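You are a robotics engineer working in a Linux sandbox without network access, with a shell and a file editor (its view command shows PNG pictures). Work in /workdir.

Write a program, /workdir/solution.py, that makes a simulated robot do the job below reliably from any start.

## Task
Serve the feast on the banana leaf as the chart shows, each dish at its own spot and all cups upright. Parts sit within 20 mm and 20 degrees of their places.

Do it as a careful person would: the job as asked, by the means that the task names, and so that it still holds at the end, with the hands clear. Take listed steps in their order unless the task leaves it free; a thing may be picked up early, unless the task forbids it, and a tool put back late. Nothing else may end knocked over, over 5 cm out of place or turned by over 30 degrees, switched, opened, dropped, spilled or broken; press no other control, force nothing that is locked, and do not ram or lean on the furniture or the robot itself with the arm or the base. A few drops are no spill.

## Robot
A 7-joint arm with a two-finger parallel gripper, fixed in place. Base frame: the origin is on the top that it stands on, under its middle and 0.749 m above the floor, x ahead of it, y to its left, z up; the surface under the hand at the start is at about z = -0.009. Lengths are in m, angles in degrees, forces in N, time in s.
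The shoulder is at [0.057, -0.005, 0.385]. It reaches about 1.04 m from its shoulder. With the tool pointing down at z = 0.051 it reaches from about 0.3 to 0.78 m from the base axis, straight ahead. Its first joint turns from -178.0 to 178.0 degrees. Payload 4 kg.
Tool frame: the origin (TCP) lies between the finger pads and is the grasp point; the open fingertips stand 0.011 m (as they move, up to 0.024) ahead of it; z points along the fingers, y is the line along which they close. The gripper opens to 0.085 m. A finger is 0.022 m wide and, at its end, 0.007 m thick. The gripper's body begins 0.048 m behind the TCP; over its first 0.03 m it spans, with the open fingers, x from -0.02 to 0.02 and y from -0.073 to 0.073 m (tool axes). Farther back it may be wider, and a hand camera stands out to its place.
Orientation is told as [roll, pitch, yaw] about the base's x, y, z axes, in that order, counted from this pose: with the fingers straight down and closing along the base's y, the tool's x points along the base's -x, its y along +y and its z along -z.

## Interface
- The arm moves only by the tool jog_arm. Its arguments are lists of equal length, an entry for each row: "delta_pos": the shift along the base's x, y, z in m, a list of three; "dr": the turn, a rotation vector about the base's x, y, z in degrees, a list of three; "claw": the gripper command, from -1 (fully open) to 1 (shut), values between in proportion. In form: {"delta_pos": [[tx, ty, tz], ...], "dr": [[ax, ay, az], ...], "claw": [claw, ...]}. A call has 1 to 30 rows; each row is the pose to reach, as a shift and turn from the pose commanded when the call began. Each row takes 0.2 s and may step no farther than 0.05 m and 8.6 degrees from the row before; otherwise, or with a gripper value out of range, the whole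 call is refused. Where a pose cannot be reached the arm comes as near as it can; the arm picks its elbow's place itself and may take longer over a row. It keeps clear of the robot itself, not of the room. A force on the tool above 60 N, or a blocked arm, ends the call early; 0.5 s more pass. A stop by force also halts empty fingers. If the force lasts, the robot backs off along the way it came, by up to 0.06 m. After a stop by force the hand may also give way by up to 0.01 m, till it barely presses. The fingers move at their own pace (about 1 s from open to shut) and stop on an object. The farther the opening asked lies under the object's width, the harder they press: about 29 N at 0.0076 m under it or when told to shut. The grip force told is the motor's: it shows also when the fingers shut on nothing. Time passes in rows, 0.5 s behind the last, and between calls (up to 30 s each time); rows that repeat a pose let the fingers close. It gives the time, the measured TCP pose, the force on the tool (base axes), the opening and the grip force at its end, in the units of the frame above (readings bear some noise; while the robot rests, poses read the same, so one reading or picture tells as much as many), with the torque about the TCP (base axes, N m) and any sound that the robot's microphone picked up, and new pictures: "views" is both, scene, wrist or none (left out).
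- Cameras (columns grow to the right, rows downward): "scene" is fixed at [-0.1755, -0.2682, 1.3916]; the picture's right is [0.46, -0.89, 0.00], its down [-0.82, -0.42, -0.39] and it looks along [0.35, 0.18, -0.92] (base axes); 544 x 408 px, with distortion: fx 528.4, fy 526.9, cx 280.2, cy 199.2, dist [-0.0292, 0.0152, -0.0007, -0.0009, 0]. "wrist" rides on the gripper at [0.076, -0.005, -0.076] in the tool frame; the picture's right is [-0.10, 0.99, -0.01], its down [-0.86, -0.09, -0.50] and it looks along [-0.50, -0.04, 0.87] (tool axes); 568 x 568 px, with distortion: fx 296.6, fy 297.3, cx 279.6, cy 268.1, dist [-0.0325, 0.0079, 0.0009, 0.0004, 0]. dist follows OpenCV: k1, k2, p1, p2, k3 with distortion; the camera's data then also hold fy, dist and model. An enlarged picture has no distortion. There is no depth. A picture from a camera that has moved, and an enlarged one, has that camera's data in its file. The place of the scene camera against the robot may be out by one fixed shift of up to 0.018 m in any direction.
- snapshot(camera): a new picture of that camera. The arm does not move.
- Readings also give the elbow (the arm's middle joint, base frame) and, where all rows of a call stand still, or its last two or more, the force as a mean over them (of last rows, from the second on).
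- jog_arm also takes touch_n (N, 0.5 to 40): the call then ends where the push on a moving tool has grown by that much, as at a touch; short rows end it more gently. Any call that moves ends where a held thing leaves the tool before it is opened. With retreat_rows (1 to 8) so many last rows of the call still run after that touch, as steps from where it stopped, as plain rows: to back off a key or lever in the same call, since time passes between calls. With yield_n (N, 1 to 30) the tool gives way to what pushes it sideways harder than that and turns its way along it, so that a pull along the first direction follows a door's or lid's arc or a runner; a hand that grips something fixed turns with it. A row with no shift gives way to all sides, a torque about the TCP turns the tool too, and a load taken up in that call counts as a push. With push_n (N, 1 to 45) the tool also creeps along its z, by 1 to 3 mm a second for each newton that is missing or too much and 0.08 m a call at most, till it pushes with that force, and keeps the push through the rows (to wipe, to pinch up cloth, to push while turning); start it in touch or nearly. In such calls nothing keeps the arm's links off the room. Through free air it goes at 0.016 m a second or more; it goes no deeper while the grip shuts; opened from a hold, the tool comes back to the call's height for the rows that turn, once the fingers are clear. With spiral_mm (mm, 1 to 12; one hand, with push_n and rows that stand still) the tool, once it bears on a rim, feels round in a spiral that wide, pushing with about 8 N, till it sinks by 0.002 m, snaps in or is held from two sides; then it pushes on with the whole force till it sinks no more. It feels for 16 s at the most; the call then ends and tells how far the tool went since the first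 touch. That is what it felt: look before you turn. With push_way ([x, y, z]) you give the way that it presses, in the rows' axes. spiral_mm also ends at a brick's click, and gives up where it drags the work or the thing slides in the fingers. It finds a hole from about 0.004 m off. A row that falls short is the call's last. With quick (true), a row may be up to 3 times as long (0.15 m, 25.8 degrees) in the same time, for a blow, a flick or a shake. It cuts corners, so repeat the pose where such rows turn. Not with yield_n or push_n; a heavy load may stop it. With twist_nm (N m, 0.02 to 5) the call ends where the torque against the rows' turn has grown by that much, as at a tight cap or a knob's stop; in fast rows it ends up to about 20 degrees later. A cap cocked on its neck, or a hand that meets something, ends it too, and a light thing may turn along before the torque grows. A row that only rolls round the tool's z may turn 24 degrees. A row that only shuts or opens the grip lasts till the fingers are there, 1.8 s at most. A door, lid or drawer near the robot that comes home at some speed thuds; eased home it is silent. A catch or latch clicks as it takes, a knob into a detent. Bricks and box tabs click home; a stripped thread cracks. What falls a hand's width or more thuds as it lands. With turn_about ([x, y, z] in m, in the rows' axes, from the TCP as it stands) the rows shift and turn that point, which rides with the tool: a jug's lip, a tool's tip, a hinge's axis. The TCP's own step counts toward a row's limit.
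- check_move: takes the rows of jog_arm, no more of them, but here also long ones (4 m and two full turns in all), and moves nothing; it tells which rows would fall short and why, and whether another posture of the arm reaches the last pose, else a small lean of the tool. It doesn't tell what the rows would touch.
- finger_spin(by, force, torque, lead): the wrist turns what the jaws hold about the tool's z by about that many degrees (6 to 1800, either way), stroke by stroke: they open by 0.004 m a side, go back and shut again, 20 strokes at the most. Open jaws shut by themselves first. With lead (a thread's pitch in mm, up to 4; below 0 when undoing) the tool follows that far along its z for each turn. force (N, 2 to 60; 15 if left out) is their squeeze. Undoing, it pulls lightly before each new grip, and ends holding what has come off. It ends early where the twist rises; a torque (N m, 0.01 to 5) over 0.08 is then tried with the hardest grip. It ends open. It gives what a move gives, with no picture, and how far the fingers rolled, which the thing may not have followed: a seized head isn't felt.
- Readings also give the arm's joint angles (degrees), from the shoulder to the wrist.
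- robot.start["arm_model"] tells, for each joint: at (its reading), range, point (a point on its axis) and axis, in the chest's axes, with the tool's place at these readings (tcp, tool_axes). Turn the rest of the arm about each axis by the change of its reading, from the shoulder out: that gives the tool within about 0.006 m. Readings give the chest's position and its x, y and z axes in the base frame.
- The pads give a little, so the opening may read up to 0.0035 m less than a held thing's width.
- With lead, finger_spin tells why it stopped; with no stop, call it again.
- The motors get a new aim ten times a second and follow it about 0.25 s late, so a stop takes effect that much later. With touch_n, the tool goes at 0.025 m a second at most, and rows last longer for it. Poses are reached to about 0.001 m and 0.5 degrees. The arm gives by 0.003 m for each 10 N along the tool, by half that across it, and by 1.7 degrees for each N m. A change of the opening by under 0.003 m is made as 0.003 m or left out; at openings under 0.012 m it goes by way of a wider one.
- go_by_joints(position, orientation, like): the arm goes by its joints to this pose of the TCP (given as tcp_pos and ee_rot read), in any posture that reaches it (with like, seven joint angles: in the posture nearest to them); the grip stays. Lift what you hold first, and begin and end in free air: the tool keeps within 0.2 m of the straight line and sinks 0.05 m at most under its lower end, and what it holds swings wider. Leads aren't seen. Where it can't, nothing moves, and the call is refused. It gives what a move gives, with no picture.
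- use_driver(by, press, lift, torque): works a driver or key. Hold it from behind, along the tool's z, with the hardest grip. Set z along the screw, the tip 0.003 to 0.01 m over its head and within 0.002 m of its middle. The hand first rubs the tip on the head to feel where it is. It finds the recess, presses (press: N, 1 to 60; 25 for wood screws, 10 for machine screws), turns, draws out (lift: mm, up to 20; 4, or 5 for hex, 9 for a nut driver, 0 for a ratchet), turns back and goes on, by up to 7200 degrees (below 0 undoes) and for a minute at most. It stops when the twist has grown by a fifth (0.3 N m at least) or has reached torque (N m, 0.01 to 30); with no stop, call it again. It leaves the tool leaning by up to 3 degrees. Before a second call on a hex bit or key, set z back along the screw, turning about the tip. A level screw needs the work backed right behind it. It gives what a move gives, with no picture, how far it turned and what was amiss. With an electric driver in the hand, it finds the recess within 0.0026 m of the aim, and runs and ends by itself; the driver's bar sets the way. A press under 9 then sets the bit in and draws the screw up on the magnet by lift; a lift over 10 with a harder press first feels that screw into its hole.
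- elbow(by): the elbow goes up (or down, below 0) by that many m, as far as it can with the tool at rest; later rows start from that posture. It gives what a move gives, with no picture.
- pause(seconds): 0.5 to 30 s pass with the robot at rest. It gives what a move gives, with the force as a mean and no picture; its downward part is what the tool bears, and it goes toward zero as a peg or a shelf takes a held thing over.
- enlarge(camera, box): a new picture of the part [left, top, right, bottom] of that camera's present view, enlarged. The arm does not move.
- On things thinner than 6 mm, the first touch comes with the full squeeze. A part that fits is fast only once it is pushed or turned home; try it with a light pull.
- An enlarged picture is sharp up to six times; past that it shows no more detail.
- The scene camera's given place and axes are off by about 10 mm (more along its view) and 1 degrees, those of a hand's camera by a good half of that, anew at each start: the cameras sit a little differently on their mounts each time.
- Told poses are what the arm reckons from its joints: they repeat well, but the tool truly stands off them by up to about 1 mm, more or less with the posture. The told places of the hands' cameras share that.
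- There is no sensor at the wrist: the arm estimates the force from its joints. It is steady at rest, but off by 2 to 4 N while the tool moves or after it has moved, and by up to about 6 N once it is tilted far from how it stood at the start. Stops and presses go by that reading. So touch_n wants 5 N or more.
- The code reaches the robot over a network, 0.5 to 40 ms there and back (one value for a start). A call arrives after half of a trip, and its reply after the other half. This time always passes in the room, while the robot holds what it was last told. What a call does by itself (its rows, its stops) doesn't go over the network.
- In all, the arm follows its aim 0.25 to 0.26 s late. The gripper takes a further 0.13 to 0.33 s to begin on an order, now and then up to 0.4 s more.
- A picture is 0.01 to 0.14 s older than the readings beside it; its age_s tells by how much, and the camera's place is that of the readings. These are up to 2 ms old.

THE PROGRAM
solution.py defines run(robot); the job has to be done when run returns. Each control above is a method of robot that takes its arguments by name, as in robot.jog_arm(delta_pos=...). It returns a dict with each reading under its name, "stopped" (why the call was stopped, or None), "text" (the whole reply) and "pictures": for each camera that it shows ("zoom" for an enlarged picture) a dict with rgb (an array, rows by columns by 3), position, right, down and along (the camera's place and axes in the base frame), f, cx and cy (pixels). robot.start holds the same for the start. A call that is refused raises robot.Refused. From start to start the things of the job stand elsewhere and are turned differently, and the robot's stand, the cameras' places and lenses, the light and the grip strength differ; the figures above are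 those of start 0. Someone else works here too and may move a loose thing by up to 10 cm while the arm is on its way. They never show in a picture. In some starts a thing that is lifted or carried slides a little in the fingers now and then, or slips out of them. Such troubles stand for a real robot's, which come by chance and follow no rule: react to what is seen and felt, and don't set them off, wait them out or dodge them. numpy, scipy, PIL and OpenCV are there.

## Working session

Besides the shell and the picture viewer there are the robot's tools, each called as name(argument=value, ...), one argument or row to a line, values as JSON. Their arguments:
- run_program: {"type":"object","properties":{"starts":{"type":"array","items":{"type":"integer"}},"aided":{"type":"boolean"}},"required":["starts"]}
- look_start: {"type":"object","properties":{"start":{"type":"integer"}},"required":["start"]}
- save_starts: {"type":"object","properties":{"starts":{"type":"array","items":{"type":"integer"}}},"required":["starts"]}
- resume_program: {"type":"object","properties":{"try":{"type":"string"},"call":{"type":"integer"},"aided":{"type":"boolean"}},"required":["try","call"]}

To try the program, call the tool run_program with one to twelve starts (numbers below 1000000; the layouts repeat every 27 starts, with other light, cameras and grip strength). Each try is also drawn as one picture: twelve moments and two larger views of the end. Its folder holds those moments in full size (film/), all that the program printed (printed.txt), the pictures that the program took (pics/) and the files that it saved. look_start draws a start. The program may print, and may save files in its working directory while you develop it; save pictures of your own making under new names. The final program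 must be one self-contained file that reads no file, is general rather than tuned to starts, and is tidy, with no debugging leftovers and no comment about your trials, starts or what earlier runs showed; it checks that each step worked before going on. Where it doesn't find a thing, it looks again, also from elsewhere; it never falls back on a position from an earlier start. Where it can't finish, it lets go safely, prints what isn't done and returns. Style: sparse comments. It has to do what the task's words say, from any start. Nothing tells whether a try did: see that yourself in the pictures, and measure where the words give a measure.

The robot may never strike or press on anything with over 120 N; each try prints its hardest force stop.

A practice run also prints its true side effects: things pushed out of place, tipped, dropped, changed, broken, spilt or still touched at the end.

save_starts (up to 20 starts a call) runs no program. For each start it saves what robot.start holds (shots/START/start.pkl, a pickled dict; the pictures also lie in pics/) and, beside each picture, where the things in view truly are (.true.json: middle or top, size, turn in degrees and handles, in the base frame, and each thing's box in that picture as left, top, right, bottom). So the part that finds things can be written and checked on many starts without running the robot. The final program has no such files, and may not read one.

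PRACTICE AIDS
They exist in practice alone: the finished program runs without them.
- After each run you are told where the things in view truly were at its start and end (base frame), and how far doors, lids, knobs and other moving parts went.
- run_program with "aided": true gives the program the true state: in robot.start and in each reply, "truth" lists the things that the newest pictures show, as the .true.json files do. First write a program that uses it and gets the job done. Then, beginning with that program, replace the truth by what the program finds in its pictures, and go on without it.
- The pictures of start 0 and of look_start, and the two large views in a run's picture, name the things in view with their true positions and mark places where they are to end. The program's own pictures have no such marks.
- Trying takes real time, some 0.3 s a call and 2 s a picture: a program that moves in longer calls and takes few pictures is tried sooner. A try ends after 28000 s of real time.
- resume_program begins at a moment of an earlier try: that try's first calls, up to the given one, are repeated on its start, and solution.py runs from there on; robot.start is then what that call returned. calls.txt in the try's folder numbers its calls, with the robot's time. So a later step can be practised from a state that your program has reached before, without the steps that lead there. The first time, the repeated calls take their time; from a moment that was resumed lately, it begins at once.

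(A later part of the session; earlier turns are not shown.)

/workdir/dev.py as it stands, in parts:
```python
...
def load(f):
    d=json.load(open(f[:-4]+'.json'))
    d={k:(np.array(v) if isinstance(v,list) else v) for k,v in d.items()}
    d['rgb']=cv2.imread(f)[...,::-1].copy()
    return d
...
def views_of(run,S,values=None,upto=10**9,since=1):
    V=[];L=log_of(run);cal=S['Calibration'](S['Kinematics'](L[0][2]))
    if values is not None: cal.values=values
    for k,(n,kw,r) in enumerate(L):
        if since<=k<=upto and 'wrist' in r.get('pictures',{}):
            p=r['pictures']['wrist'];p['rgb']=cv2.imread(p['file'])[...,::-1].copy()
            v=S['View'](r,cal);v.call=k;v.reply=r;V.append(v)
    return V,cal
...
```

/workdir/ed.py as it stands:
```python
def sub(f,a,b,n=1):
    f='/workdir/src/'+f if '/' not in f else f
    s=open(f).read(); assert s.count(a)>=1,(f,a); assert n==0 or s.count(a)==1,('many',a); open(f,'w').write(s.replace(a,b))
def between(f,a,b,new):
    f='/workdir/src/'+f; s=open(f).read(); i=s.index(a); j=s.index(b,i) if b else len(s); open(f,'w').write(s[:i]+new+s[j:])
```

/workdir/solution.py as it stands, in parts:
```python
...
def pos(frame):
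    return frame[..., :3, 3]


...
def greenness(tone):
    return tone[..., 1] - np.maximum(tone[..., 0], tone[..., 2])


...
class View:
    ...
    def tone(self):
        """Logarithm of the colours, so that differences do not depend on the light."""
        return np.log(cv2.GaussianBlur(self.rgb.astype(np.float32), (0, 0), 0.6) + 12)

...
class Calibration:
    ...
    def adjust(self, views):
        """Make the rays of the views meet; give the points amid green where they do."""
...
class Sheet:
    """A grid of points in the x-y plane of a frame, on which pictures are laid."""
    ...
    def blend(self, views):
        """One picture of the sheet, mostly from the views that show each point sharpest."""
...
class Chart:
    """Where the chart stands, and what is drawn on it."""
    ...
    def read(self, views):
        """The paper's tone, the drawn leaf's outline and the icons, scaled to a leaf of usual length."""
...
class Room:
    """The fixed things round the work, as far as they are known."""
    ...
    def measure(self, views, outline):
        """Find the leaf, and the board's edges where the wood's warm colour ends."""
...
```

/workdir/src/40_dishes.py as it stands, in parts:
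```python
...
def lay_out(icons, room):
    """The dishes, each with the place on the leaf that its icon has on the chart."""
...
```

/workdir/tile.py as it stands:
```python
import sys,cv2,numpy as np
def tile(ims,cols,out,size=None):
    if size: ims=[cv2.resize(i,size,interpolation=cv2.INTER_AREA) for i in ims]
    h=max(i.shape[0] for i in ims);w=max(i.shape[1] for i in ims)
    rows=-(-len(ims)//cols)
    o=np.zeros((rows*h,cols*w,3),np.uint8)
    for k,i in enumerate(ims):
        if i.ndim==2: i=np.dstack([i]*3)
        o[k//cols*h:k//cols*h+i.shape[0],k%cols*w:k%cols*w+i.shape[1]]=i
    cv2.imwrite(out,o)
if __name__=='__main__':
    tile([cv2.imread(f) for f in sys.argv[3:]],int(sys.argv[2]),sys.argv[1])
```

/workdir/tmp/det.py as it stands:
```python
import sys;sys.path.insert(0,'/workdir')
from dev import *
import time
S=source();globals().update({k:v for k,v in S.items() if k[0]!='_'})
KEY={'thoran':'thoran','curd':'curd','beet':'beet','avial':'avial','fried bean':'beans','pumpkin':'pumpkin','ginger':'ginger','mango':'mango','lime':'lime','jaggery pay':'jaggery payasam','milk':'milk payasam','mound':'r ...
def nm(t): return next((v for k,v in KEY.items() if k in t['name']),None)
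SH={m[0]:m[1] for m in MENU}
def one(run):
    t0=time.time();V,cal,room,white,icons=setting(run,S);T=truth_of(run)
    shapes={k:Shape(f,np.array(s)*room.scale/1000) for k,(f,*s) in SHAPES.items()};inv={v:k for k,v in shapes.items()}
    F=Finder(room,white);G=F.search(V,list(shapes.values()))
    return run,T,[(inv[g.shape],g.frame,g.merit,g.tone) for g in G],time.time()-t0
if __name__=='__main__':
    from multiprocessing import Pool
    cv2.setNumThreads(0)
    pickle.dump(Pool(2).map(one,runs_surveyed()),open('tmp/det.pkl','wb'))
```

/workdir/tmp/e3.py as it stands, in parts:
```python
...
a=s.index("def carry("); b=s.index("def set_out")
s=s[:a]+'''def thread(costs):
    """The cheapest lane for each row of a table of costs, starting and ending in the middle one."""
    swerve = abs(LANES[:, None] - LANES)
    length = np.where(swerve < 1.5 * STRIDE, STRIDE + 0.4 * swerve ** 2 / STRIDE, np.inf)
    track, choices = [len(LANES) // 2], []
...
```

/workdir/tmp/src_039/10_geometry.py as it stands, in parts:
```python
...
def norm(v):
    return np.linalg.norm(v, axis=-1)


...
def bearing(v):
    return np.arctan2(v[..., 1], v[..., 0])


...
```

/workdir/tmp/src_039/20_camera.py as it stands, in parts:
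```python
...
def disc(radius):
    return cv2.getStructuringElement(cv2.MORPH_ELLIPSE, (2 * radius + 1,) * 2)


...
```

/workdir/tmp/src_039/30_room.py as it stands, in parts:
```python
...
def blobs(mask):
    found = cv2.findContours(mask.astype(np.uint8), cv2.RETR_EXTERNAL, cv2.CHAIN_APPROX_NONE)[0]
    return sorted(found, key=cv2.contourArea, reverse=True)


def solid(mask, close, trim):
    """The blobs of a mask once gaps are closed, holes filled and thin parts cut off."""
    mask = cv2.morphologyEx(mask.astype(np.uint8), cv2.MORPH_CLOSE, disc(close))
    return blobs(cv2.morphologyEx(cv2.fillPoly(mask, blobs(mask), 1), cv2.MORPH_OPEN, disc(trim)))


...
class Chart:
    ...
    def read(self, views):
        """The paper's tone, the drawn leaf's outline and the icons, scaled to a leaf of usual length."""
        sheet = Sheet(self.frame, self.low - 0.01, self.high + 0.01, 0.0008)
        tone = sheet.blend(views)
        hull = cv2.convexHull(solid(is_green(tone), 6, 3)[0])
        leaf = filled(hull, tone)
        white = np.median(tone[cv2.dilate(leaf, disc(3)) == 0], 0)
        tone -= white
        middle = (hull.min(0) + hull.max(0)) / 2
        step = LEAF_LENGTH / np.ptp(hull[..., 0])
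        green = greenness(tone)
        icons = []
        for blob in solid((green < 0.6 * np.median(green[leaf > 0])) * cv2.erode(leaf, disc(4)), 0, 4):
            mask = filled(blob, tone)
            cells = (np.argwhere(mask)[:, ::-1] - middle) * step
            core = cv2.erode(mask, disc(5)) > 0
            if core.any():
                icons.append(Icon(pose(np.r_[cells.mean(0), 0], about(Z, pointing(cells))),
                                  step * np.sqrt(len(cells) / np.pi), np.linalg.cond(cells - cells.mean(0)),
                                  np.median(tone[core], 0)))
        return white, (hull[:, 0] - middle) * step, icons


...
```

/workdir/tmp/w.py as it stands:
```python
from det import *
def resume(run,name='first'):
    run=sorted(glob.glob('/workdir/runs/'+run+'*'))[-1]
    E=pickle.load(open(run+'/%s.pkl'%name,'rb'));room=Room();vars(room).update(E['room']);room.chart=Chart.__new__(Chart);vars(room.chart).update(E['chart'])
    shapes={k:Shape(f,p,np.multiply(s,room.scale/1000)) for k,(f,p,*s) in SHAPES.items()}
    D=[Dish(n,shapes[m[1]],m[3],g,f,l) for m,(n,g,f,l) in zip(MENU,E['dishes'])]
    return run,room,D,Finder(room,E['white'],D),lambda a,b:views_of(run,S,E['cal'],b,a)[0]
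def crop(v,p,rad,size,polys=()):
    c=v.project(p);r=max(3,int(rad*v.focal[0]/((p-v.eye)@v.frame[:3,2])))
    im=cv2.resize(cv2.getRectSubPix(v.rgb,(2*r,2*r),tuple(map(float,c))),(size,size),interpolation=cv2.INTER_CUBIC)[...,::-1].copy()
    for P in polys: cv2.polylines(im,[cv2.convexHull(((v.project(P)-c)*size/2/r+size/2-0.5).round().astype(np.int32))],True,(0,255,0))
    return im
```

run_program(
  starts=[556,352,353,354,358,359,360,364,365,370,371,372],
  aided=true,
)

```text
start 556: the program ran to its end; ended at 197 s after 73 calls; force stops 0; side effects: none; picture: runs/040_start556/film.png
truly, at the start (base frame, m): thoran cup middle [0.219, -0.314, 0.02], turned -77.0 degrees; curd relish cup middle [0.53, -0.327, 0.02], turned 118.0 degrees; beetroot relish cup middle [0.373, 0.262, 0.02], turned -172.0 degrees; avial cup middle [0.268, 0.183, 0.02], turned -88.0 degrees; fried bean cup middle [0.256, 0.277, 0.02], turned -97.0 degrees; pumpkin curry cup middle [0.351, 0.189, 0.02], turned 50.0 degrees; ginger pickle cup middle [0.326, -0.333, 0.018], turned 29.0 degrees; mango pickle cup middle [0.15, 0.227, 0.018], turned 75.0 degrees; lime pickle cup middle [0.106, 0.299, 0.018], turned -11.0 degrees; jaggery payasam tumbler middle [0.406, -0.514, 0.033], turned 69.0 degrees; milk payasam tumbler middle [0.189, 0.319, 0.033], turned -146.0 degrees; red rice mound middle [0.321, -0.475, 0.024], turned -33.0 degrees; red rice mound middle [0.45, 0.232, 0.024], turned 157.0 degrees; small pappadam middle [0.306, -0.25, 0.017], turned -46.0 degrees; rice fritter middle [0.436, -0.375, 0.019], turned -124.0 degrees; jaggery banana chunk middle [0.223, 0.158, 0.015], turned -165.0 degrees
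truly, at the end (base frame, m): thoran cup middle [0.219, -0.314, 0.02], turned -77.0 degrees; curd relish cup middle [0.53, -0.327, 0.02], turned 118.0 degrees; beetroot relish cup middle [0.373, 0.262, 0.02], turned -172.0 degrees; avial cup middle [0.268, 0.183, 0.02], turned -88.0 degrees; fried bean cup middle [0.256, 0.277, 0.02], turned -97.0 degrees; pumpkin curry cup middle [0.351, 0.189, 0.02], turned 50.0 degrees; ginger pickle cup middle [0.326, -0.333, 0.018], turned 29.0 degrees; mango pickle cup middle [0.15, 0.227, 0.018], turned 75.0 degrees; lime pickle cup middle [0.106, 0.299, 0.018], turned -11.0 degrees; jaggery payasam tumbler middle [0.406, -0.514, 0.033], turned 69.0 degrees; milk payasam tumbler middle [0.189, 0.319, 0.033], turned -146.0 degrees; red rice mound middle [0.321, -0.475, 0.024], turned -33.0 degrees; red rice mound middle [0.45, 0.232, 0.024], turned 157.0 degrees; small pappadam middle [0.306, -0.25, 0.017], turned -46.0 degrees; rice fritter middle [0.436, -0.375, 0.019], turned -124.0 degrees; jaggery banana chunk middle [0.223, 0.158, 0.015], turned -165.0 degrees
Looking again: the chart could not be read.
DEV call limit

start 352: the program ran to its end; ended at 163 s after 50 calls; force stops 0; side effects: none; picture: runs/040_start352/film.png
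truly, at the start (base frame, m): thoran cup middle [0.257, -0.3, 0.023], turned 129.0 degrees; curd relish cup middle [0.415, 0.243, 0.025], turned -131.0 degrees; beetroot relish cup middle [0.565, -0.195, 0.023], turned -19.0 degrees; avial cup middle [0.302, 0.307, 0.023], turned -33.0 degrees; fried bean cup middle [0.497, 0.426, 0.023], turned -77.0 degrees; pumpkin curry cup middle [0.465, -0.345, 0.023], turned 126.0 degrees; ginger pickle cup middle [0.256, 0.418, 0.02], turned 33.0 degrees; mango pickle cup middle [0.323, -0.147, 0.022], turned -59.0 degrees; lime pickle cup middle [0.365, -0.331, 0.02], turned 141.0 degrees; jaggery payasam tumbler middle [0.341, 0.39, 0.036], turned 65.0 degrees; red rice mound middle [0.206, 0.302, 0.026], turned -76.0 degrees; red rice mound middle [0.383, 0.136, 0.028], turned -15.0 degrees; small pappadam middle [0.248, -0.217, 0.018], turned -140.0 degrees; rice fritter middle [0.334, 0.235, 0.024], turned -35.0 degrees; jaggery banana chunk middle [0.452, 0.518, 0.006], turned 38.0 degrees; small banana middle [0.382, -0.194, 0.021], turned 76.0 degrees
truly, at the end (base frame, m): thoran cup middle [0.257, -0.3, 0.023], turned 129.0 degrees; curd relish cup middle [0.415, 0.243, 0.025], turned -131.0 degrees; beetroot relish cup middle [0.565, -0.195, 0.023], turned -19.0 degrees; avial cup middle [0.302, 0.307, 0.023], turned -33.0 degrees; fried bean cup middle [0.497, 0.426, 0.023], turned -77.0 degrees; pumpkin curry cup middle [0.465, -0.345, 0.023], turned 126.0 degrees; ginger pickle cup middle [0.256, 0.418, 0.02], turned 33.0 degrees; mango pickle cup middle [0.323, -0.147, 0.022], turned -59.0 degrees; lime pickle cup middle [0.365, -0.331, 0.02], turned 141.0 degrees; jaggery payasam tumbler middle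 [0.341, 0.39, 0.036], turned 65.0 degrees; milk payasam tumbler middle [0.119, -0.163, 0.019], turned -85.0 degrees; red rice mound middle [0.206, 0.302, 0.026], turned -76.0 degrees; red rice mound middle [0.383, 0.136, 0.028], turned -15.0 degrees; small pappadam middle [0.248, -0.217, 0.018], turned -140.0 degrees; rice fritter middle [0.334, 0.235, 0.024], turned -35.0 degrees; jaggery banana chunk middle [0.452, 0.518, 0.006], turned 38.0 degrees
DEV call limit

start 353: the program ran to its end; ended at 103 s after 42 calls; force stops 0; side effects: none; picture: runs/040_start353/film.png
truly, at the start (base frame, m): thoran cup middle [0.521, -0.171, 0.017], turned 115.0 degrees; curd relish cup middle [0.303, 0.339, 0.019], turned -13.0 degrees; beetroot relish cup middle [0.522, 0.1, 0.019], turned -87.0 degrees; avial cup middle [0.054, 0.313, 0.017], turned -25.0 degrees; fried bean cup middle [0.36, -0.154, 0.017], turned 161.0 degrees; pumpkin curry cup middle [0.7, 0.038, 0.017], turned 59.0 degrees; ginger pickle cup middle [-0.056, 0.324, 0.015], turned 18.0 degrees; mango pickle cup middle [0.585, -0.072, 0.015], turned 110.0 degrees; lime pickle cup middle [-0.005, 0.36, 0.015], turned 61.0 degrees; jaggery payasam tumbler middle [0.182, 0.406, 0.03], turned 5.0 degrees; milk payasam tumbler middle [0.423, 0.065, 0.031], turned 156.0 degrees; red rice mound middle [0.169, 0.472, 0.021], turned 43.0 degrees; red rice mound middle [0.326, 0.209, 0.023], turned -132.0 degrees; small pappadam middle [0.141, 0.343, 0.012], turned -18.0 degrees; rice fritter middle [0.433, -0.033, 0.017], turned -165.0 degrees; jaggery banana chunk middle [0.112, 0.429, 0.012], turned -171.0 degrees
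truly, at the end (base frame, m): curd relish cup middle [0.303, 0.339, 0.019], turned -13.0 degrees; beetroot relish cup middle [0.522, 0.1, 0.019], turned -87.0 degrees; avial cup middle [0.054, 0.313, 0.017], turned -25.0 degrees; fried bean cup middle [0.36, -0.154, 0.017], turned 161.0 degrees; pumpkin curry cup middle [0.7, 0.038, 0.017], turned 59.0 degrees; ginger pickle cup middle [-0.056, 0.324, 0.015], turned 18.0 degrees; mango pickle cup middle [0.585, -0.072, 0.015], turned 110.0 degrees; lime pickle cup middle [-0.005, 0.36, 0.015], turned 61.0 degrees; jaggery payasam tumbler middle [0.182, 0.406, 0.03], turned 5.0 degrees; milk payasam tumbler middle [0.423, 0.065, 0.031], turned 156.0 degrees; red rice mound middle [0.169, 0.472, 0.021], turned 43.0 degrees; red rice mound middle [0.326, 0.209, 0.023], turned -132.0 degrees; small pappadam middle [0.141, 0.343, 0.012], turned -18.0 degrees; jaggery banana chunk middle [0.112, 0.429, 0.012], turned -171.0 degrees; small banana middle [0.536, 0.001, 0.016], turned -142.0 degrees; feast chart middle [0.515, 0.323, 0.131], turned -50.0 degrees
DEV call limit

start 354: the program ran to its end; ended at 187 s after 66 calls; force stops 0; side effects: none; picture: runs/040_start354/film.png
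truly, at the start (base frame, m): thoran cup middle [0.306, 0.251, 0.023], turned 100.0 degrees; curd relish cup middle [0.182, -0.232, 0.023], turned 128.0 degrees; beetroot relish cup middle [0.385, 0.182, 0.023], turned -103.0 degrees; avial cup middle [0.455, -0.489, 0.023], turned 154.0 degrees; fried bean cup middle [0.542, -0.312, 0.023], turned 17.0 degrees; pumpkin curry cup middle [0.384, 0.259, 0.023], turned 102.0 degrees; ginger pickle cup middle [0.202, 0.233, 0.02], turned -171.0 degrees; mango pickle cup middle [0.329, -0.246, 0.022], turned 52.0 degrees; lime pickle cup middle [0.29, 0.343, 0.02], turned 85.0 degrees; jaggery payasam tumbler middle [0.438, 0.046, 0.038], turned -137.0 degrees; milk payasam tumbler middle [0.331, -0.502, 0.036], turned -153.0 degrees; red rice mound middle [0.446, 0.33, 0.027], turned -47.0 degrees; red rice mound middle [0.3, 0.183, 0.027], turned -173.0 degrees; small pappadam middle [0.314, -0.4, 0.017], turned 35.0 degrees; rice fritter middle [0.418, -0.389, 0.022], turned 123.0 degrees; jaggery banana chunk middle [0.443, 0.244, 0.017], turned -153.0 degrees
truly, at the end (base frame, m): thoran cup middle [0.306, 0.251, 0.023], turned 100.0 degrees; curd relish cup middle [0.182, -0.232, 0.023], turned 128.0 degrees; beetroot relish cup middle [0.385, 0.182, 0.023], turned -103.0 degrees; avial cup middle [0.455, -0.489, 0.023], turned 154.0 degrees; fried bean cup middle [0.542, -0.312, 0.023], turned 17.0 degrees; pumpkin curry cup middle [0.384, 0.259, 0.023], turned 102.0 degrees; ginger pickle cup middle [0.202, 0.233, 0.02], turned -171.0 degrees; mango pickle cup middle [0.329, -0.246, 0.022], turned 52.0 degrees; lime pickle cup middle [0.29, 0.343, 0.02], turned 85.0 degrees; jaggery payasam tumbler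 middle [0.438, 0.046, 0.038], turned -137.0 degrees; milk payasam tumbler middle [0.331, -0.502, 0.036], turned -153.0 degrees; red rice mound middle [0.446, 0.33, 0.027], turned -47.0 degrees; red rice mound middle [0.3, 0.183, 0.027], turned -173.0 degrees; small pappadam middle [0.314, -0.4, 0.017], turned 35.0 degrees; rice fritter middle [0.418, -0.389, 0.022], turned 123.0 degrees; jaggery banana chunk middle [0.443, 0.244, 0.017], turned -153.0 degrees
Looking again: the chart could not be read.
DEV call limit

start 358: the program ran to its end; ended at 103 s after 41 calls; force stops 0; side effects: none; picture: runs/040_start358/film.png
truly, at the start (base frame, m): thoran cup middle [0.179, -0.213, 0.02], turned -36.0 degrees; curd relish cup middle [0.712, 0.078, 0.02], turned 48.0 degrees; beetroot relish cup middle [0.232, -0.06, 0.022], turned 59.0 degrees; avial cup middle [0.169, -0.122, 0.02], turned 55.0 degrees; fried bean cup middle [0.642, 0.145, 0.02], turned 38.0 degrees; pumpkin curry cup middle [0.781, 0.135, 0.02], turned 63.0 degrees; ginger pickle cup middle [0.642, 0.336, 0.017], turned -44.0 degrees; mango pickle cup middle [0.31, -0.099, 0.019], turned -154.0 degrees; lime pickle cup middle [0.728, 0.262, 0.017], turned -156.0 degrees; jaggery payasam tumbler middle [0.858, 0.163, 0.034], turned -165.0 degrees; milk payasam tumbler middle [0.293, -0.418, 0.034], turned 51.0 degrees; red rice mound middle [0.655, 0.0, 0.026], turned -163.0 degrees; red rice mound middle [0.71, 0.182, 0.023], turned 134.0 degrees; small pappadam middle [0.351, -0.268, 0.016], turned 19.0 degrees; rice fritter middle [0.228, -0.282, 0.019], turned 20.0 degrees; jaggery banana chunk middle [0.59, 0.12, 0.015], turned 145.0 degrees
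truly, at the end (base frame, m): thoran cup middle [0.179, -0.213, 0.02], turned -36.0 degrees; curd relish cup middle [0.712, 0.078, 0.02], turned 48.0 degrees; beetroot relish cup middle [0.232, -0.06, 0.022], turned 59.0 degrees; avial cup middle [0.169, -0.122, 0.02], turned 55.0 degrees; fried bean cup middle [0.642, 0.145, 0.02], turned 38.0 degrees; pumpkin curry cup middle [0.781, 0.135, 0.02], turned 63.0 degrees; ginger pickle cup middle [0.642, 0.336, 0.017], turned -44.0 degrees; mango pickle cup middle [0.31, -0.099, 0.019], turned -154.0 degrees; lime pickle cup middle [0.728, 0.262, 0.017], turned -156.0 degrees; jaggery payasam tumbler middle [0.858, 0.163, 0.034], turned -165.0 degrees; milk payasam tumbler middle [0.293, -0.418, 0.034], turned 51.0 degrees; red rice mound middle [0.655, 0.0, 0.026], turned -163.0 degrees; red rice mound middle [0.71, 0.182, 0.023], turned 134.0 degrees; small pappadam middle [0.351, -0.268, 0.016], turned 19.0 degrees; rice fritter middle [0.228, -0.282, 0.019], turned 20.0 degrees; jaggery banana chunk middle [0.59, 0.12, 0.015], turned 145.0 degrees
DEV call limit

start 359: the program ran to its end; ended at 98 s after 40 calls; force stops 0; side effects: none; picture: runs/040_start359/film.png
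truly, at the start (base frame, m): thoran cup middle [0.275, 0.494, 0.022], turned -46.0 degrees; curd relish cup middle [0.263, -0.13, 0.02], turned 94.0 degrees; beetroot relish cup middle [0.198, -0.064, 0.02], turned -112.0 degrees; avial cup middle [0.53, -0.035, 0.02], turned 20.0 degrees; fried bean cup middle [0.327, 0.554, 0.02], turned 154.0 degrees; pumpkin curry cup middle [0.402, 0.657, 0.02], turned 40.0 degrees; ginger pickle cup middle [0.232, 0.692, 0.017], turned 80.0 degrees; mango pickle cup middle [0.485, -0.084, 0.017], turned -98.0 degrees; lime pickle cup middle [0.187, 0.644, 0.017], turned 140.0 degrees; jaggery payasam tumbler middle [0.448, 0.608, 0.033], turned 144.0 degrees; milk payasam tumbler middle [0.29, 0.116, 0.035], turned -87.0 degrees; red rice mound middle [0.334, 0.315, 0.026], turned -176.0 degrees; red rice mound middle [0.327, 0.411, 0.026], turned -1.0 degrees; small pappadam middle [0.155, 0.131, 0.014], turned 78.0 degrees; rice fritter middle [0.327, -0.031, 0.019], turned 18.0 degrees; jaggery banana chunk middle [0.117, 0.696, 0.014], turned 88.0 degrees
truly, at the end (base frame, m): thoran cup middle [0.275, 0.494, 0.022], turned -46.0 degrees; curd relish cup middle [0.263, -0.13, 0.02], turned 94.0 degrees; beetroot relish cup middle [0.198, -0.064, 0.02], turned -112.0 degrees; avial cup middle [0.53, -0.035, 0.02], turned 20.0 degrees; fried bean cup middle [0.327, 0.554, 0.02], turned 154.0 degrees; pumpkin curry cup middle [0.402, 0.657, 0.02], turned 40.0 degrees; ginger pickle cup middle [0.232, 0.692, 0.017], turned 80.0 degrees; mango pickle cup middle [0.485, -0.084, 0.017], turned -98.0 degrees; lime pickle cup middle [0.187, 0.644, 0.017], turned 140.0 degrees; jaggery payasam tumbler middle [0.448,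 0.608, 0.033], turned 144.0 degrees; milk payasam tumbler middle [0.29, 0.116, 0.035], turned -87.0 degrees; red rice mound middle [0.334, 0.315, 0.026], turned -176.0 degrees; red rice mound middle [0.327, 0.411, 0.026], turned -1.0 degrees; small pappadam middle [0.155, 0.131, 0.014], turned 78.0 degrees; rice fritter middle [0.327, -0.031, 0.019], turned 18.0 degrees; jaggery banana chunk middle [0.117, 0.696, 0.014], turned 88.0 degrees
DEV call limit

start 360: the program ran to its end; ended at 153 s after 46 calls; force stops 0; side effects: none; picture: runs/040_start360/film.png
truly, at the start (base frame, m): thoran cup middle [0.347, 0.29, 0.025], turned -148.0 degrees; curd relish cup middle [0.214, 0.187, 0.025], turned 72.0 degrees; beetroot relish cup middle [0.566, -0.332, 0.025], turned -94.0 degrees; avial cup middle [0.294, 0.202, 0.025], turned -25.0 degrees; fried bean cup middle [0.255, -0.23, 0.027], turned -25.0 degrees; pumpkin curry cup middle [0.408, 0.2, 0.025], turned -147.0 degrees; ginger pickle cup middle [0.309, -0.312, 0.022], turned 121.0 degrees; mango pickle cup middle [0.456, -0.357, 0.022], turned -117.0 degrees; lime pickle cup middle [0.134, 0.338, 0.022], turned -53.0 degrees; jaggery payasam tumbler middle [0.307, 0.129, 0.041], turned 66.0 degrees; milk payasam tumbler middle [0.418, -0.546, 0.022], turned -179.0 degrees; red rice mound middle [0.34, -0.445, 0.029], turned 81.0 degrees; red rice mound middle [0.274, 0.267, 0.029], turned -122.0 degrees; small pappadam middle [0.22, -0.516, 0.012], turned -6.0 degrees; rice fritter middle [0.404, 0.069, 0.026], turned -31.0 degrees; jaggery banana chunk middle [0.202, 0.298, 0.019], turned 162.0 degrees
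truly, at the end (base frame, m): thoran cup middle [0.347, 0.29, 0.025], turned -148.0 degrees; curd relish cup middle [0.214, 0.187, 0.025], turned 72.0 degrees; beetroot relish cup middle [0.566, -0.332, 0.025], turned -94.0 degrees; avial cup middle [0.294, 0.202, 0.025], turned -25.0 degrees; fried bean cup middle [0.255, -0.23, 0.027], turned -25.0 degrees; pumpkin curry cup middle [0.408, 0.2, 0.025], turned -147.0 degrees; ginger pickle cup middle [0.309, -0.312, 0.022], turned 121.0 degrees; lime pickle cup middle [0.134, 0.338, 0.022], turned -53.0 degrees; milk payasam tumbler middle [0.418, -0.546, 0.022], turned -179.0 degrees; red rice mound middle [0.34, -0.445, 0.029], turned 81.0 degrees; red rice mound middle [0.274, 0.267, 0.029], turned -122.0 degrees; small pappadam middle [0.22, -0.516, 0.012], turned -6.0 degrees; jaggery banana chunk middle [0.202, 0.298, 0.019], turned 162.0 degrees; jaggery banana chunk middle [0.53, -0.45, 0.019], turned -34.0 degrees; banana leaf middle [0.342, -0.05, 0.011], turned -85.0 degrees; feast board middle [0.407, -0.046, 0.004], turned -85.0 degrees
DEV call limit

start 364: the program ran to its end; ended at 98 s after 42 calls; force stops 0; side effects: none; picture: runs/040_start364/film.png
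truly, at the start (base frame, m): thoran cup middle [0.285, 0.352, 0.018], turned 27.0 degrees; curd relish cup middle [0.216, 0.194, 0.018], turned -137.0 degrees; beetroot relish cup middle [0.274, 0.128, 0.018], turned 172.0 degrees; avial cup middle [0.772, -0.059, 0.018], turned 63.0 degrees; fried bean cup middle [0.586, -0.36, 0.006], turned -31.0 degrees; pumpkin curry cup middle [0.328, 0.215, 0.018], turned -165.0 degrees; ginger pickle cup middle [0.806, -0.185, 0.015], turned -16.0 degrees; mango pickle cup middle [0.157, 0.094, 0.015], turned -140.0 degrees; lime pickle cup middle [0.635, -0.208, 0.015], turned 7.0 degrees; jaggery payasam tumbler middle [0.239, 0.255, 0.031], turned -169.0 degrees; milk payasam tumbler middle [0.856, -0.099, 0.031], turned -3.0 degrees; red rice mound middle [0.388, 0.074, 0.023], turned -3.0 degrees; red rice mound middle [0.736, -0.229, 0.021], turned -28.0 degrees; small pappadam middle [0.886, -0.238, 0.001], turned -25.0 degrees; rice fritter middle [0.416, 0.2, 0.018], turned -119.0 degrees; jaggery banana chunk middle [0.31, 0.297, 0.011], turned -12.0 degrees
truly, at the end (base frame, m): thoran cup middle [0.285, 0.352, 0.018], turned 27.0 degrees; curd relish cup middle [0.216, 0.194, 0.018], turned -137.0 degrees; beetroot relish cup middle [0.274, 0.128, 0.018], turned 172.0 degrees; avial cup middle [0.772, -0.059, 0.018], turned 63.0 degrees; fried bean cup middle [0.586, -0.36, 0.006], turned -31.0 degrees; pumpkin curry cup middle [0.328, 0.215, 0.018], turned -165.0 degrees; ginger pickle cup middle [0.806, -0.185, 0.015], turned -16.0 degrees; mango pickle cup middle [0.157, 0.094, 0.015], turned -140.0 degrees; lime pickle cup middle [0.635, -0.208, 0.015], turned 7.0 degrees; jaggery payasam tumbler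 middle [0.239, 0.255, 0.031], turned -169.0 degrees; milk payasam tumbler middle [0.856, -0.099, 0.031], turned -3.0 degrees; red rice mound middle [0.388, 0.074, 0.023], turned -3.0 degrees; red rice mound middle [0.736, -0.229, 0.021], turned -28.0 degrees; small pappadam middle [0.886, -0.238, 0.001], turned -25.0 degrees; rice fritter middle [0.416, 0.2, 0.018], turned -119.0 degrees; jaggery banana chunk middle [0.31, 0.297, 0.011], turned -12.0 degrees
DEV call limit

start 365: the program ran to its end; ended at 102 s after 39 calls; force stops 0; side effects: none; picture: runs/040_start365/film.png
truly, at the start (base frame, m): thoran cup middle [0.022, 0.52, 0.019], turned -5.0 degrees; curd relish cup middle [0.423, -0.046, 0.019], turned 11.0 degrees; beetroot relish cup middle [0.004, 0.406, 0.019], turned -15.0 degrees; avial cup middle [0.224, 0.009, 0.019], turned 82.0 degrees; fried bean cup middle [-0.013, 0.587, 0.019], turned 59.0 degrees; pumpkin curry cup middle [0.549, 0.151, 0.019], turned -25.0 degrees; ginger pickle cup middle [-0.085, 0.464, 0.015], turned 110.0 degrees; lime pickle cup middle [0.366, 0.0, 0.015], turned -25.0 degrees; jaggery payasam tumbler middle [0.094, 0.569, 0.032], turned -2.0 degrees; milk payasam tumbler middle [0.464, -0.111, 0.032], turned 13.0 degrees; red rice mound middle [-0.077, 0.366, 0.022], turned 126.0 degrees; red rice mound middle [0.202, 0.341, 0.024], turned -120.0 degrees; small pappadam middle [0.334, 0.181, 0.015], turned 1.0 degrees; rice fritter middle [0.507, 0.042, 0.017], turned 139.0 degrees; jaggery banana chunk middle [0.575, 0.071, 0.012], turned 13.0 degrees; small banana middle [0.469, 0.148, 0.017], turned -156.0 degrees
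truly, at the end (base frame, m): thoran cup middle [0.022, 0.52, 0.019], turned -5.0 degrees; curd relish cup middle [0.423, -0.046, 0.019], turned 11.0 degrees; beetroot relish cup middle [0.004, 0.406, 0.019], turned -15.0 degrees; avial cup middle [0.224, 0.009, 0.019], turned 82.0 degrees; fried bean cup middle [-0.013, 0.587, 0.019], turned 59.0 degrees; pumpkin curry cup middle [0.549, 0.151, 0.019], turned -25.0 degrees; ginger pickle cup middle [-0.085, 0.464, 0.015], turned 110.0 degrees; mango pickle cup middle [-0.204, 0.392, 0.015], turned -3.0 degrees; lime pickle cup middle [0.366, 0.0, 0.015], turned -25.0 degrees; jaggery payasam tumbler middle [0.094, 0.569, 0.032], turned -2.0 degrees; milk payasam tumbler middle [0.464, -0.111, 0.032], turned 13.0 degrees; red rice mound middle [-0.077, 0.366, 0.022], turned 126.0 degrees; red rice mound middle [0.202, 0.341, 0.024], turned -120.0 degrees; small pappadam middle [0.334, 0.181, 0.015], turned 1.0 degrees; rice fritter middle [0.507, 0.042, 0.017], turned 139.0 degrees; jaggery banana chunk middle [0.575, 0.071, 0.012], turned 13.0 degrees
DEV call limit

start 370: the program ran to its end; ended at 105 s after 41 calls; force stops 0; side effects: none; picture: runs/040_start370/film.png
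truly, at the start (base frame, m): thoran cup middle [0.421, 0.083, 0.021], turned -179.0 degrees; curd relish cup middle [0.532, 0.06, 0.02], turned 66.0 degrees; beetroot relish cup middle [0.288, -0.342, 0.022], turned 157.0 degrees; avial cup middle [0.065, -0.245, 0.02], turned 49.0 degrees; fried bean cup middle [0.042, -0.313, 0.02], turned -30.0 degrees; pumpkin curry cup middle [0.607, 0.103, 0.02], turned -50.0 degrees; ginger pickle cup middle [0.141, -0.356, 0.017], turned 21.0 degrees; mango pickle cup middle [0.192, -0.215, 0.019], turned -83.0 degrees; lime pickle cup middle [0.443, 0.286, 0.017], turned -9.0 degrees; jaggery payasam tumbler middle [0.52, -0.016, 0.034], turned -36.0 degrees; milk payasam tumbler middle [-0.025, -0.277, 0.033], turned 76.0 degrees; red rice mound middle [0.423, 0.23, 0.024], turned 176.0 degrees; red rice mound middle [0.498, 0.175, 0.024], turned 63.0 degrees; small pappadam middle [0.185, -0.489, 0.015], turned -172.0 degrees; rice fritter middle [0.716, 0.164, 0.008], turned 172.0 degrees; jaggery banana chunk middle [0.624, 0.157, 0.014], turned -50.0 degrees
truly, at the end (base frame, m): thoran cup middle [0.421, 0.083, 0.021], turned -179.0 degrees; curd relish cup middle [0.532, 0.06, 0.02], turned 66.0 degrees; beetroot relish cup middle [0.288, -0.342, 0.022], turned 157.0 degrees; avial cup middle [0.065, -0.245, 0.02], turned 49.0 degrees; fried bean cup middle [0.042, -0.313, 0.02], turned -30.0 degrees; pumpkin curry cup middle [0.607, 0.103, 0.02], turned -50.0 degrees; ginger pickle cup middle [0.141, -0.356, 0.017], turned 21.0 degrees; mango pickle cup middle [0.192, -0.215, 0.019], turned -83.0 degrees; lime pickle cup middle [0.443, 0.286, 0.017], turned -9.0 degrees; jaggery payasam tumbler middle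 [0.52, -0.016, 0.034], turned -36.0 degrees; milk payasam tumbler middle [-0.025, -0.277, 0.033], turned 76.0 degrees; red rice mound middle [0.423, 0.23, 0.024], turned 176.0 degrees; red rice mound middle [0.498, 0.175, 0.024], turned 63.0 degrees; small pappadam middle [0.185, -0.489, 0.015], turned -172.0 degrees; rice fritter middle [0.716, 0.164, 0.008], turned 172.0 degrees; jaggery banana chunk middle [0.624, 0.157, 0.014], turned -50.0 degrees
DEV call limit

start 371: the program ran to its end; ended at 101 s after 40 calls; force stops 0; side effects: none; picture: runs/040_start371/film.png
truly, at the start (base frame, m): thoran cup middle [0.224, 0.432, 0.024], turned 170.0 degrees; curd relish cup middle [0.115, 0.418, 0.024], turned 0.0 degrees; beetroot relish cup middle [0.638, 0.14, 0.024], turned 58.0 degrees; avial cup middle [0.569, -0.126, 0.024], turned -108.0 degrees; fried bean cup middle [0.393, -0.066, 0.024], turned 97.0 degrees; pumpkin curry cup middle [0.1, 0.327, 0.024], turned -119.0 degrees; ginger pickle cup middle [0.678, 0.024, 0.021], turned 67.0 degrees; mango pickle cup middle [0.128, 0.528, 0.021], turned -11.0 degrees; lime pickle cup middle [0.501, -0.06, 0.021], turned 48.0 degrees; jaggery payasam tumbler middle [0.164, 0.293, 0.038], turned -79.0 degrees; milk payasam tumbler middle [0.627, -0.179, 0.024], turned 148.0 degrees; red rice mound middle [-0.112, 0.268, 0.021], turned -163.0 degrees; red rice mound middle [0.349, 0.226, 0.029], turned 58.0 degrees; small pappadam middle [0.485, -0.214, 0.018], turned -16.0 degrees; rice fritter middle [0.034, 0.254, 0.023], turned -68.0 degrees; jaggery banana chunk middle [-0.073, 0.375, 0.018], turned -93.0 degrees
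truly, at the end (base frame, m): thoran cup middle [0.224, 0.432, 0.024], turned 170.0 degrees; curd relish cup middle [0.115, 0.418, 0.024], turned 0.0 degrees; beetroot relish cup middle [0.638, 0.14, 0.024], turned 58.0 degrees; avial cup middle [0.569, -0.126, 0.024], turned -108.0 degrees; fried bean cup middle [0.393, -0.066, 0.024], turned 97.0 degrees; pumpkin curry cup middle [0.1, 0.327, 0.024], turned -119.0 degrees; ginger pickle cup middle [0.678, 0.024, 0.021], turned 67.0 degrees; mango pickle cup middle [0.128, 0.528, 0.021], turned -11.0 degrees; lime pickle cup middle [0.501, -0.06, 0.021], turned 48.0 degrees; jaggery payasam tumbler middle [0.164, 0.293, 0.038], turned -79.0 degrees; milk payasam tumbler middle [0.627, -0.179, 0.024], turned 148.0 degrees; red rice mound middle [-0.112, 0.268, 0.021], turned -163.0 degrees; red rice mound middle [0.349, 0.226, 0.029], turned 58.0 degrees; small pappadam middle [0.485, -0.214, 0.018], turned -16.0 degrees; rice fritter middle [0.034, 0.254, 0.023], turned -68.0 degrees; jaggery banana chunk middle [-0.073, 0.375, 0.018], turned -93.0 degrees
DEV call limit

start 372: the program ran to its end; ended at 98 s after 38 calls; force stops 0; side effects: none; picture: runs/040_start372/film.png
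truly, at the start (base frame, m): thoran cup middle [0.33, 0.116, 0.028], turned -114.0 degrees; curd relish cup middle [0.493, -0.392, 0.026], turned -91.0 degrees; beetroot relish cup middle [0.448, 0.154, 0.026], turned -93.0 degrees; avial cup middle [0.544, -0.311, 0.026], turned 128.0 degrees; fried bean cup middle [0.403, 0.213, 0.026], turned 116.0 degrees; pumpkin curry cup middle [0.326, 0.234, 0.026], turned 124.0 degrees; ginger pickle cup middle [0.337, 0.306, 0.023], turned 61.0 degrees; mango pickle cup middle [0.406, -0.408, 0.023], turned -51.0 degrees; lime pickle cup middle [0.176, 0.278, 0.023], turned 148.0 degrees; jaggery payasam tumbler middle [0.226, 0.255, 0.039], turned 13.0 degrees; red rice mound middle [0.419, 0.017, 0.031], turned -118.0 degrees; red rice mound middle [0.333, -0.44, 0.029], turned 72.0 degrees; small pappadam middle [0.191, -0.241, 0.02], turned 144.0 degrees; rice fritter middle [0.256, -0.346, 0.025], turned 163.0 degrees; jaggery banana chunk middle [0.468, 0.241, 0.02], turned -114.0 degrees; jaggery banana chunk middle [0.415, -0.499, 0.02], turned -13.0 degrees
truly, at the end (base frame, m): thoran cup middle [0.33, 0.116, 0.028], turned -114.0 degrees; curd relish cup middle [0.493, -0.392, 0.026], turned -91.0 degrees; beetroot relish cup middle [0.448, 0.154, 0.026], turned -93.0 degrees; avial cup middle [0.544, -0.311, 0.026], turned 128.0 degrees; fried bean cup middle [0.403, 0.213, 0.026], turned 116.0 degrees; pumpkin curry cup middle [0.326, 0.234, 0.026], turned 124.0 degrees; ginger pickle cup middle [0.337, 0.306, 0.023], turned 61.0 degrees; mango pickle cup middle [0.406, -0.408, 0.023], turned -51.0 degrees; lime pickle cup middle [0.176, 0.278, 0.023], turned 148.0 degrees; jaggery payasam tumbler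 middle [0.226, 0.255, 0.039], turned 13.0 degrees; red rice mound middle [0.419, 0.017, 0.031], turned -118.0 degrees; red rice mound middle [0.333, -0.44, 0.029], turned 72.0 degrees; small pappadam middle [0.191, -0.241, 0.02], turned 144.0 degrees; rice fritter middle [0.256, -0.346, 0.025], turned 163.0 degrees; jaggery banana chunk middle [0.468, 0.241, 0.02], turned -114.0 degrees; jaggery banana chunk middle [0.415, -0.499, 0.02], turned -13.0 degrees
DEV call limit
```

```bash
cd /workdir && cp tmp/final_039.py solution.py; grep -h "chart misfit" runs/040*/dev.txt runs/038*/dev.txt | awk '{printf "%.2f ", $NF}'; echo; cat > tmp/c40.py <<'E'
from det import *
from tile import tile
ims=[]
for name in sys.argv[1:]:
    run='/workdir/runs/'+name
    V,cal=views_of(run,S)
    cal.adjust(V[:6]);V=V[:18]
    chart=Chart(V,cal.adjust(V));room=Room();room.chart=chart
    white,outline,icons=chart.read(V);room.measure(V,outline)
    sheet=Sheet(chart.frame,chart.low-0.01,chart.high+0.01,0.0008);tone=sheet.blend(V)
    print(name,[v.call for v in V],len(icons),room.scale,white,chart.low,chart.high,chart.frame[:3,2])
    for i in icons: print('  ',pos(i.frame)[:2].round(3),round(i.radius,4),round(i.slimness,2),i.tone.round(2))
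    im=np.clip(np.exp(tone-white)*200,0,255).astype(np.uint8)[::-1,:,::-1]
    ims.append(im)
    g=greenness(tone-white);ims.append(np.clip(g*400+60,0,255).astype(np.uint8)[::-1])
tile(ims,2,'/workdir/tmp/t.png')
E
cd tmp && OMP_NUM_THREADS=1 python3 c40.py 040_start556 040_start354
```

```text
0.32 0.31 0.36 0.39 0.33 0.45 0.27 0.29 0.42 0.37 0.66 0.35 0.21 0.19 0.23 0.24 0.28 0.38 0.39 0.17 0.49 0.19 0.25 0.25 
040_start556 [5, 7, 9, 11, 13, 15, 17, 19, 21, 23, 25, 27, 31, 33, 36, 38, 40, 42] 18 0.9530803637571316 [5.2138 5.2667 5.278 ] [-0.206  0.027 -0.   ] [ 0.168  0.251 -0.   ] [-0.8609 -0.0708  0.5038]
   [-0.105 -0.078] 0.0304 1.01 [-0.06 -0.21 -0.75]
   [-0.034 -0.059] 0.0294 1.02 [-0.05 -0.13 -0.18]
   [ 0.036 -0.06 ] 0.0293 1.02 [ 0.02 -0.04 -0.08]
   [0.045 0.091] 0.0275 1.01 [-0.04 -0.87 -0.41]
   [-0.021  0.091] 0.0275 1.0 [0.08 0.09 0.1 ]
   [0.11  0.024] 0.0275 1.01 [-1.07 -0.73 -1.02]
   [0.111 0.091] 0.0273 1.01 [ 0.02  0.   -0.12]
   [0.177 0.024] 0.0272 1.01 [-0.   -0.53 -1.28]
   [0.177 0.091] 0.0271 1.01 [-0.01 -0.1  -1.09]
   [-0.163 -0.036] 0.0266 2.73 [-0.03 -0.15 -1.25]
   [ 0.111 -0.084] 0.0253 1.01 [ 0.06  0.02 -0.  ]
   [ 0.176 -0.085] 0.0252 1.0 [-0.55 -0.91 -1.1 ]
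   [0.011 0.018] 0.0217 1.08 [-0.76 -1.04 -1.19]
   [-0.138  0.071] 0.0205 1.01 [-0.79 -0.91 -0.9 ]
   [-0.083  0.091] 0.0205 1.01 [-0.12 -0.9  -0.93]
   [-0.083  0.034] 0.0204 1.0 [-0.08 -0.17 -1.19]
   [-0.134  0.015] 0.015 1.38 [-0.11 -0.33 -0.83]
   [-0.178  0.03 ] 0.0134 1.04 [-0.08 -0.32 -0.81]
040_start354 [3, 5, 7, 9, 11, 13, 15, 17, 19, 21, 23, 25, 29, 31, 34, 36, 38, 40] 18 1.034617181587612 [5.4664 5.4595 5.4808] [-0.214  0.029  0.   ] [0.176 0.265 0.   ] [-0.8635 -0.0392  0.5028]
   [-0.105 -0.078] 0.0307 1.01 [-0.04 -0.17 -0.55]
   [-0.034 -0.06 ] 0.0295 1.01 [-0.07 -0.14 -0.16]
   [ 0.036 -0.06 ] 0.0294 1.0 [ 0.01 -0.05 -0.07]
   [0.045 0.092] 0.0272 1.01 [-0.08 -0.82 -0.33]
   [-0.021  0.091] 0.0272 1.0 [0.07 0.08 0.08]
   [0.111 0.024] 0.0272 1.02 [-1.04 -0.75 -1.05]
   [0.177 0.024] 0.0271 1.03 [-0.05 -0.56 -0.95]
   [0.111 0.092] 0.027 1.0 [ 0.06  0.04 -0.05]
   [0.177 0.092] 0.0269 1.01 [ 0.05 -0.06 -0.78]
   [-0.164 -0.038] 0.0266 2.87 [-0.02 -0.16 -0.94]
   [ 0.111 -0.085] 0.0251 1.01 [ 0.02 -0.01 -0.02]
   [ 0.177 -0.085] 0.0249 1.0 [-0.64 -0.95 -1.05]
   [0.011 0.018] 0.0217 1.08 [-0.77 -1.02 -1.11]
   [-0.083  0.034] 0.0203 1.02 [-0.08 -0.2  -0.96]
   [-0.083  0.091] 0.0201 1.01 [-0.16 -0.87 -0.78]
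   [-0.139  0.071] 0.0201 1.0 [-0.8  -0.92 -0.9 ]
   [-0.134  0.014] 0.015 1.39 [-0.12 -0.33 -0.68]
   [-0.179  0.029] 0.0133 1.02 [-0.08 -0.31 -0.66]
```

View /workdir/tmp/t.png

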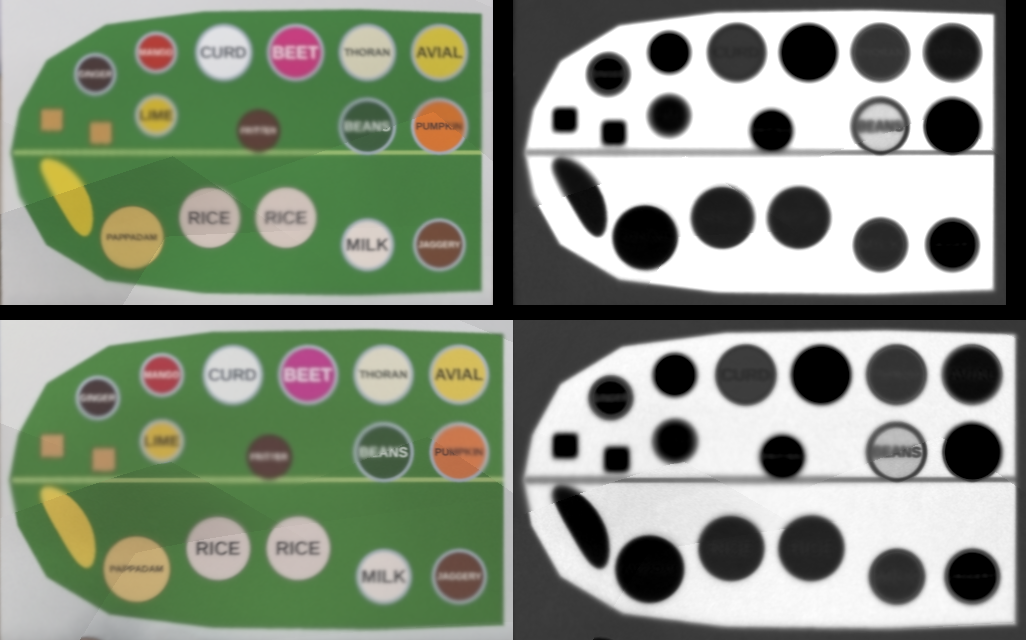

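```bash
cd /workdir && cat > tmp/c41.py <<'E'
from w import *
def go(run):
    E=pickle.load(open(run+'/first.pkl','rb'))
    _,room,D,F,views=resume(run.split('/')[-1]);out=[]
    for sigma in (0,1.0):
        V=views(1,E['call'])[:18]
        if sigma:
            for v in V: v.rgb=cv2.GaussianBlur(v.rgb,(0,0),sigma)
        white,outline,icons=room.chart.read(V);m=[9]
        S['note']=lambda *a:m.append(a[1])
        try:
            D=lay_out(icons,room);inv=np.linalg.inv(room.leaf)
            G=sorted([(d.name,*(pos(inv@d.goal)[:2]/room.scale),np.degrees(bearing((inv@d.goal)[:3,0]))) for d in D])
        except Trouble: G=None
        out.append((m[-1],len(icons),G))
    return run.split('/')[-1],out
if __name__=='__main__':
    from multiprocessing import Pool
    cv2.setNumThreads(0)
    runs=[os.path.dirname(f) for p in ('027','034','038','040') for f in sorted(glob.glob('/workdir/runs/%s*/first.pkl'%p))]
    R=Pool(2).map(go,runs)
    for k in (0,1):
        print('misfit',' '.join('%.2f'%o[k][0] for _,o in R));print('count',[(n,o[k][1]) for n,o in R if o[k][1]!=18])
        A=np.array([[g[1:] for g in o[k][2]] for _,o in R if o[k][2]]);names=[g[0] for g in R[0][1][0][2]];M=np.median(A,0)
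        print('worst mm',dict(zip(names,(1000*norm((A-M)[...,:2]).max(0)).round(1))))
        for j,n in enumerate(names):
            if n in('chunk','banana'): print(n,A[:,j,2].min().round(1),A[:,j,2].max().round(1))
E
cd tmp && sed -i '1a import os' c41.py && time OMP_NUM_THREADS=1 python3 c41.py; cd .. && python3 - <<'E'
from ed import sub
sub('src/30_room.py','''        icons = []
        for blob in solid((green < 0.6 * np.median(green[leaf > 0])) * cv2.erode(leaf, disc(4)), 0, 4):
''','''        marks = (green < 0.6 * np.median(green[leaf > 0])) * cv2.erode(leaf, disc(4))
        marks = cv2.fillPoly(marks, blobs(marks), 1)
        midrib = cv2.morphologyEx(marks, cv2.MORPH_OPEN, np.ones((1, 101), np.uint8))
        icons = []
        for blob in solid(marks - midrib, 0, 4):
''')
E
cd tmp; time OMP_NUM_THREADS=1 python3 c41.py
```

```text
misfit 0.49 0.22 0.40 0.32 0.32 0.28 0.31 0.15 0.23 0.25 0.25 0.25 0.21 0.20 0.23 0.33 0.25 0.22 0.41 0.28 0.27 0.30 0.27 0.29 0.21 0.19 0.23 0.26 0.28 0.38 0.39 0.17 0.49 0.19 0.25 0.25 0.32 0.31 9.00 0.39 0.33 0.45 0.27 0.30 0.42 0.37 0.68 9.00
count []
worst mm {'avial': np.float64(1.3), 'banana': np.float64(1.8), 'beans': np.float64(1.2), 'beet': np.float64(0.8), 'chunk': np.float64(3.2), 'curd': np.float64(0.9), 'fritter': np.float64(0.9), 'ginger': np.float64(1.3), 'jaggery payasam': np.float64(1.4), 'lime': np.float64(1.1), 'mango': np.float64(1.3), 'milk payasam': np.float64(1.3), 'pappadam': np.float64(1.9), 'pumpkin': np.float64(1.1), 'rice': np.float64(0.9), 'thoran': np.float64(1.0)}
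banana 119.5 120.9
chunk -2.7 1.3
chunk -4.2 37.2
misfit 0.67 0.25 0.45 0.37 0.35 0.32 0.35 0.19 0.27 0.30 0.22 0.30 0.25 0.19 0.27 0.36 0.29 0.31 0.44 0.33 0.35 0.31 0.32 0.34 0.25 0.19 0.27 0.30 0.34 0.40 0.44 0.19 0.57 0.23 0.28 0.25 0.35 0.35 9.00 0.42 0.35 0.61 0.35 0.32 0.45 0.46 9.00 9.00
count []
worst mm {'avial': np.float64(1.4), 'banana': np.float64(2.5), 'beans': np.float64(1.0), 'beet': np.float64(1.0), 'chunk': np.float64(2.4), 'curd': np.float64(1.2), 'fritter': np.float64(1.1), 'ginger': np.float64(1.5), 'jaggery payasam': np.float64(1.6), 'lime': np.float64(1.3), 'mango': np.float64(1.5), 'milk payasam': np.float64(1.3), 'pappadam': np.float64(1.4), 'pumpkin': np.float64(1.3), 'rice': np.float64(0.9), 'thoran': np.float64(0.9)}
banana 119.2 120.6
chunk -1.7 1.5
chunk -13.3 15.6
misfit 0.49 0.22 0.40 0.32 0.32 0.28 0.31 0.16 0.25 0.25 0.25 0.25 0.21 0.21 0.23 0.33 0.25 0.24 0.41 0.28 0.27 0.30 0.27 0.29 0.21 0.23 0.23 0.26 0.28 0.38 0.39 0.17 0.50 0.19 0.25 0.25 0.32 0.31 0.53 0.39 0.33 0.46 0.29 0.30 0.42 0.37 0.49 0.51
count []
worst mm {'avial': np.float64(1.3), 'banana': np.float64(1.6), 'beans': np.float64(1.1), 'beet': np.float64(0.8), 'chunk': np.float64(2.1), 'curd': np.float64(0.9), 'fritter': np.float64(0.7), 'ginger': np.float64(1.3), 'jaggery payasam': np.float64(1.5), 'lime': np.float64(1.1), 'mango': np.float64(1.3), 'milk payasam': np.float64(1.3), 'pappadam': np.float64(1.9), 'pumpkin': np.float64(1.3), 'rice': np.float64(0.9), 'thoran': np.float64(1.1)}
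banana 119.6 121.0
chunk -2.7 1.3
chunk -4.2 3.6
misfit 0.54 0.25 0.45 0.37 0.35 0.32 0.35 0.19 0.27 0.30 0.22 0.30 0.25 0.19 0.27 0.36 0.29 0.31 0.44 0.33 0.35 0.32 0.32 0.34 0.25 0.19 0.27 0.30 0.34 0.40 0.44 0.20 0.57 0.23 0.28 0.25 0.35 0.35 0.58 0.42 0.35 0.61 0.36 0.32 0.45 0.47 9.00 0.59
count []
worst mm {'avial': np.float64(1.4), 'banana': np.float64(2.3), 'beans': np.float64(1.1), 'beet': np.float64(1.0), 'chunk': np.float64(2.4), 'curd': np.float64(1.2), 'fritter': np.float64(1.2), 'ginger': np.float64(1.6), 'jaggery payasam': np.float64(1.6), 'lime': np.float64(1.4), 'mango': np.float64(1.5), 'milk payasam': np.float64(1.3), 'pappadam': np.float64(1.7), 'pumpkin': np.float64(1.2), 'rice': np.float64(0.9), 'thoran': np.float64(1.0)}
banana 119.2 120.9
chunk -1.7 1.5
chunk -5.3 15.6
real	0m22.237s
user	0m42.119s
sys	0m1.611s

real	0m23.133s
user	0m43.563s
sys	0m2.033s
```

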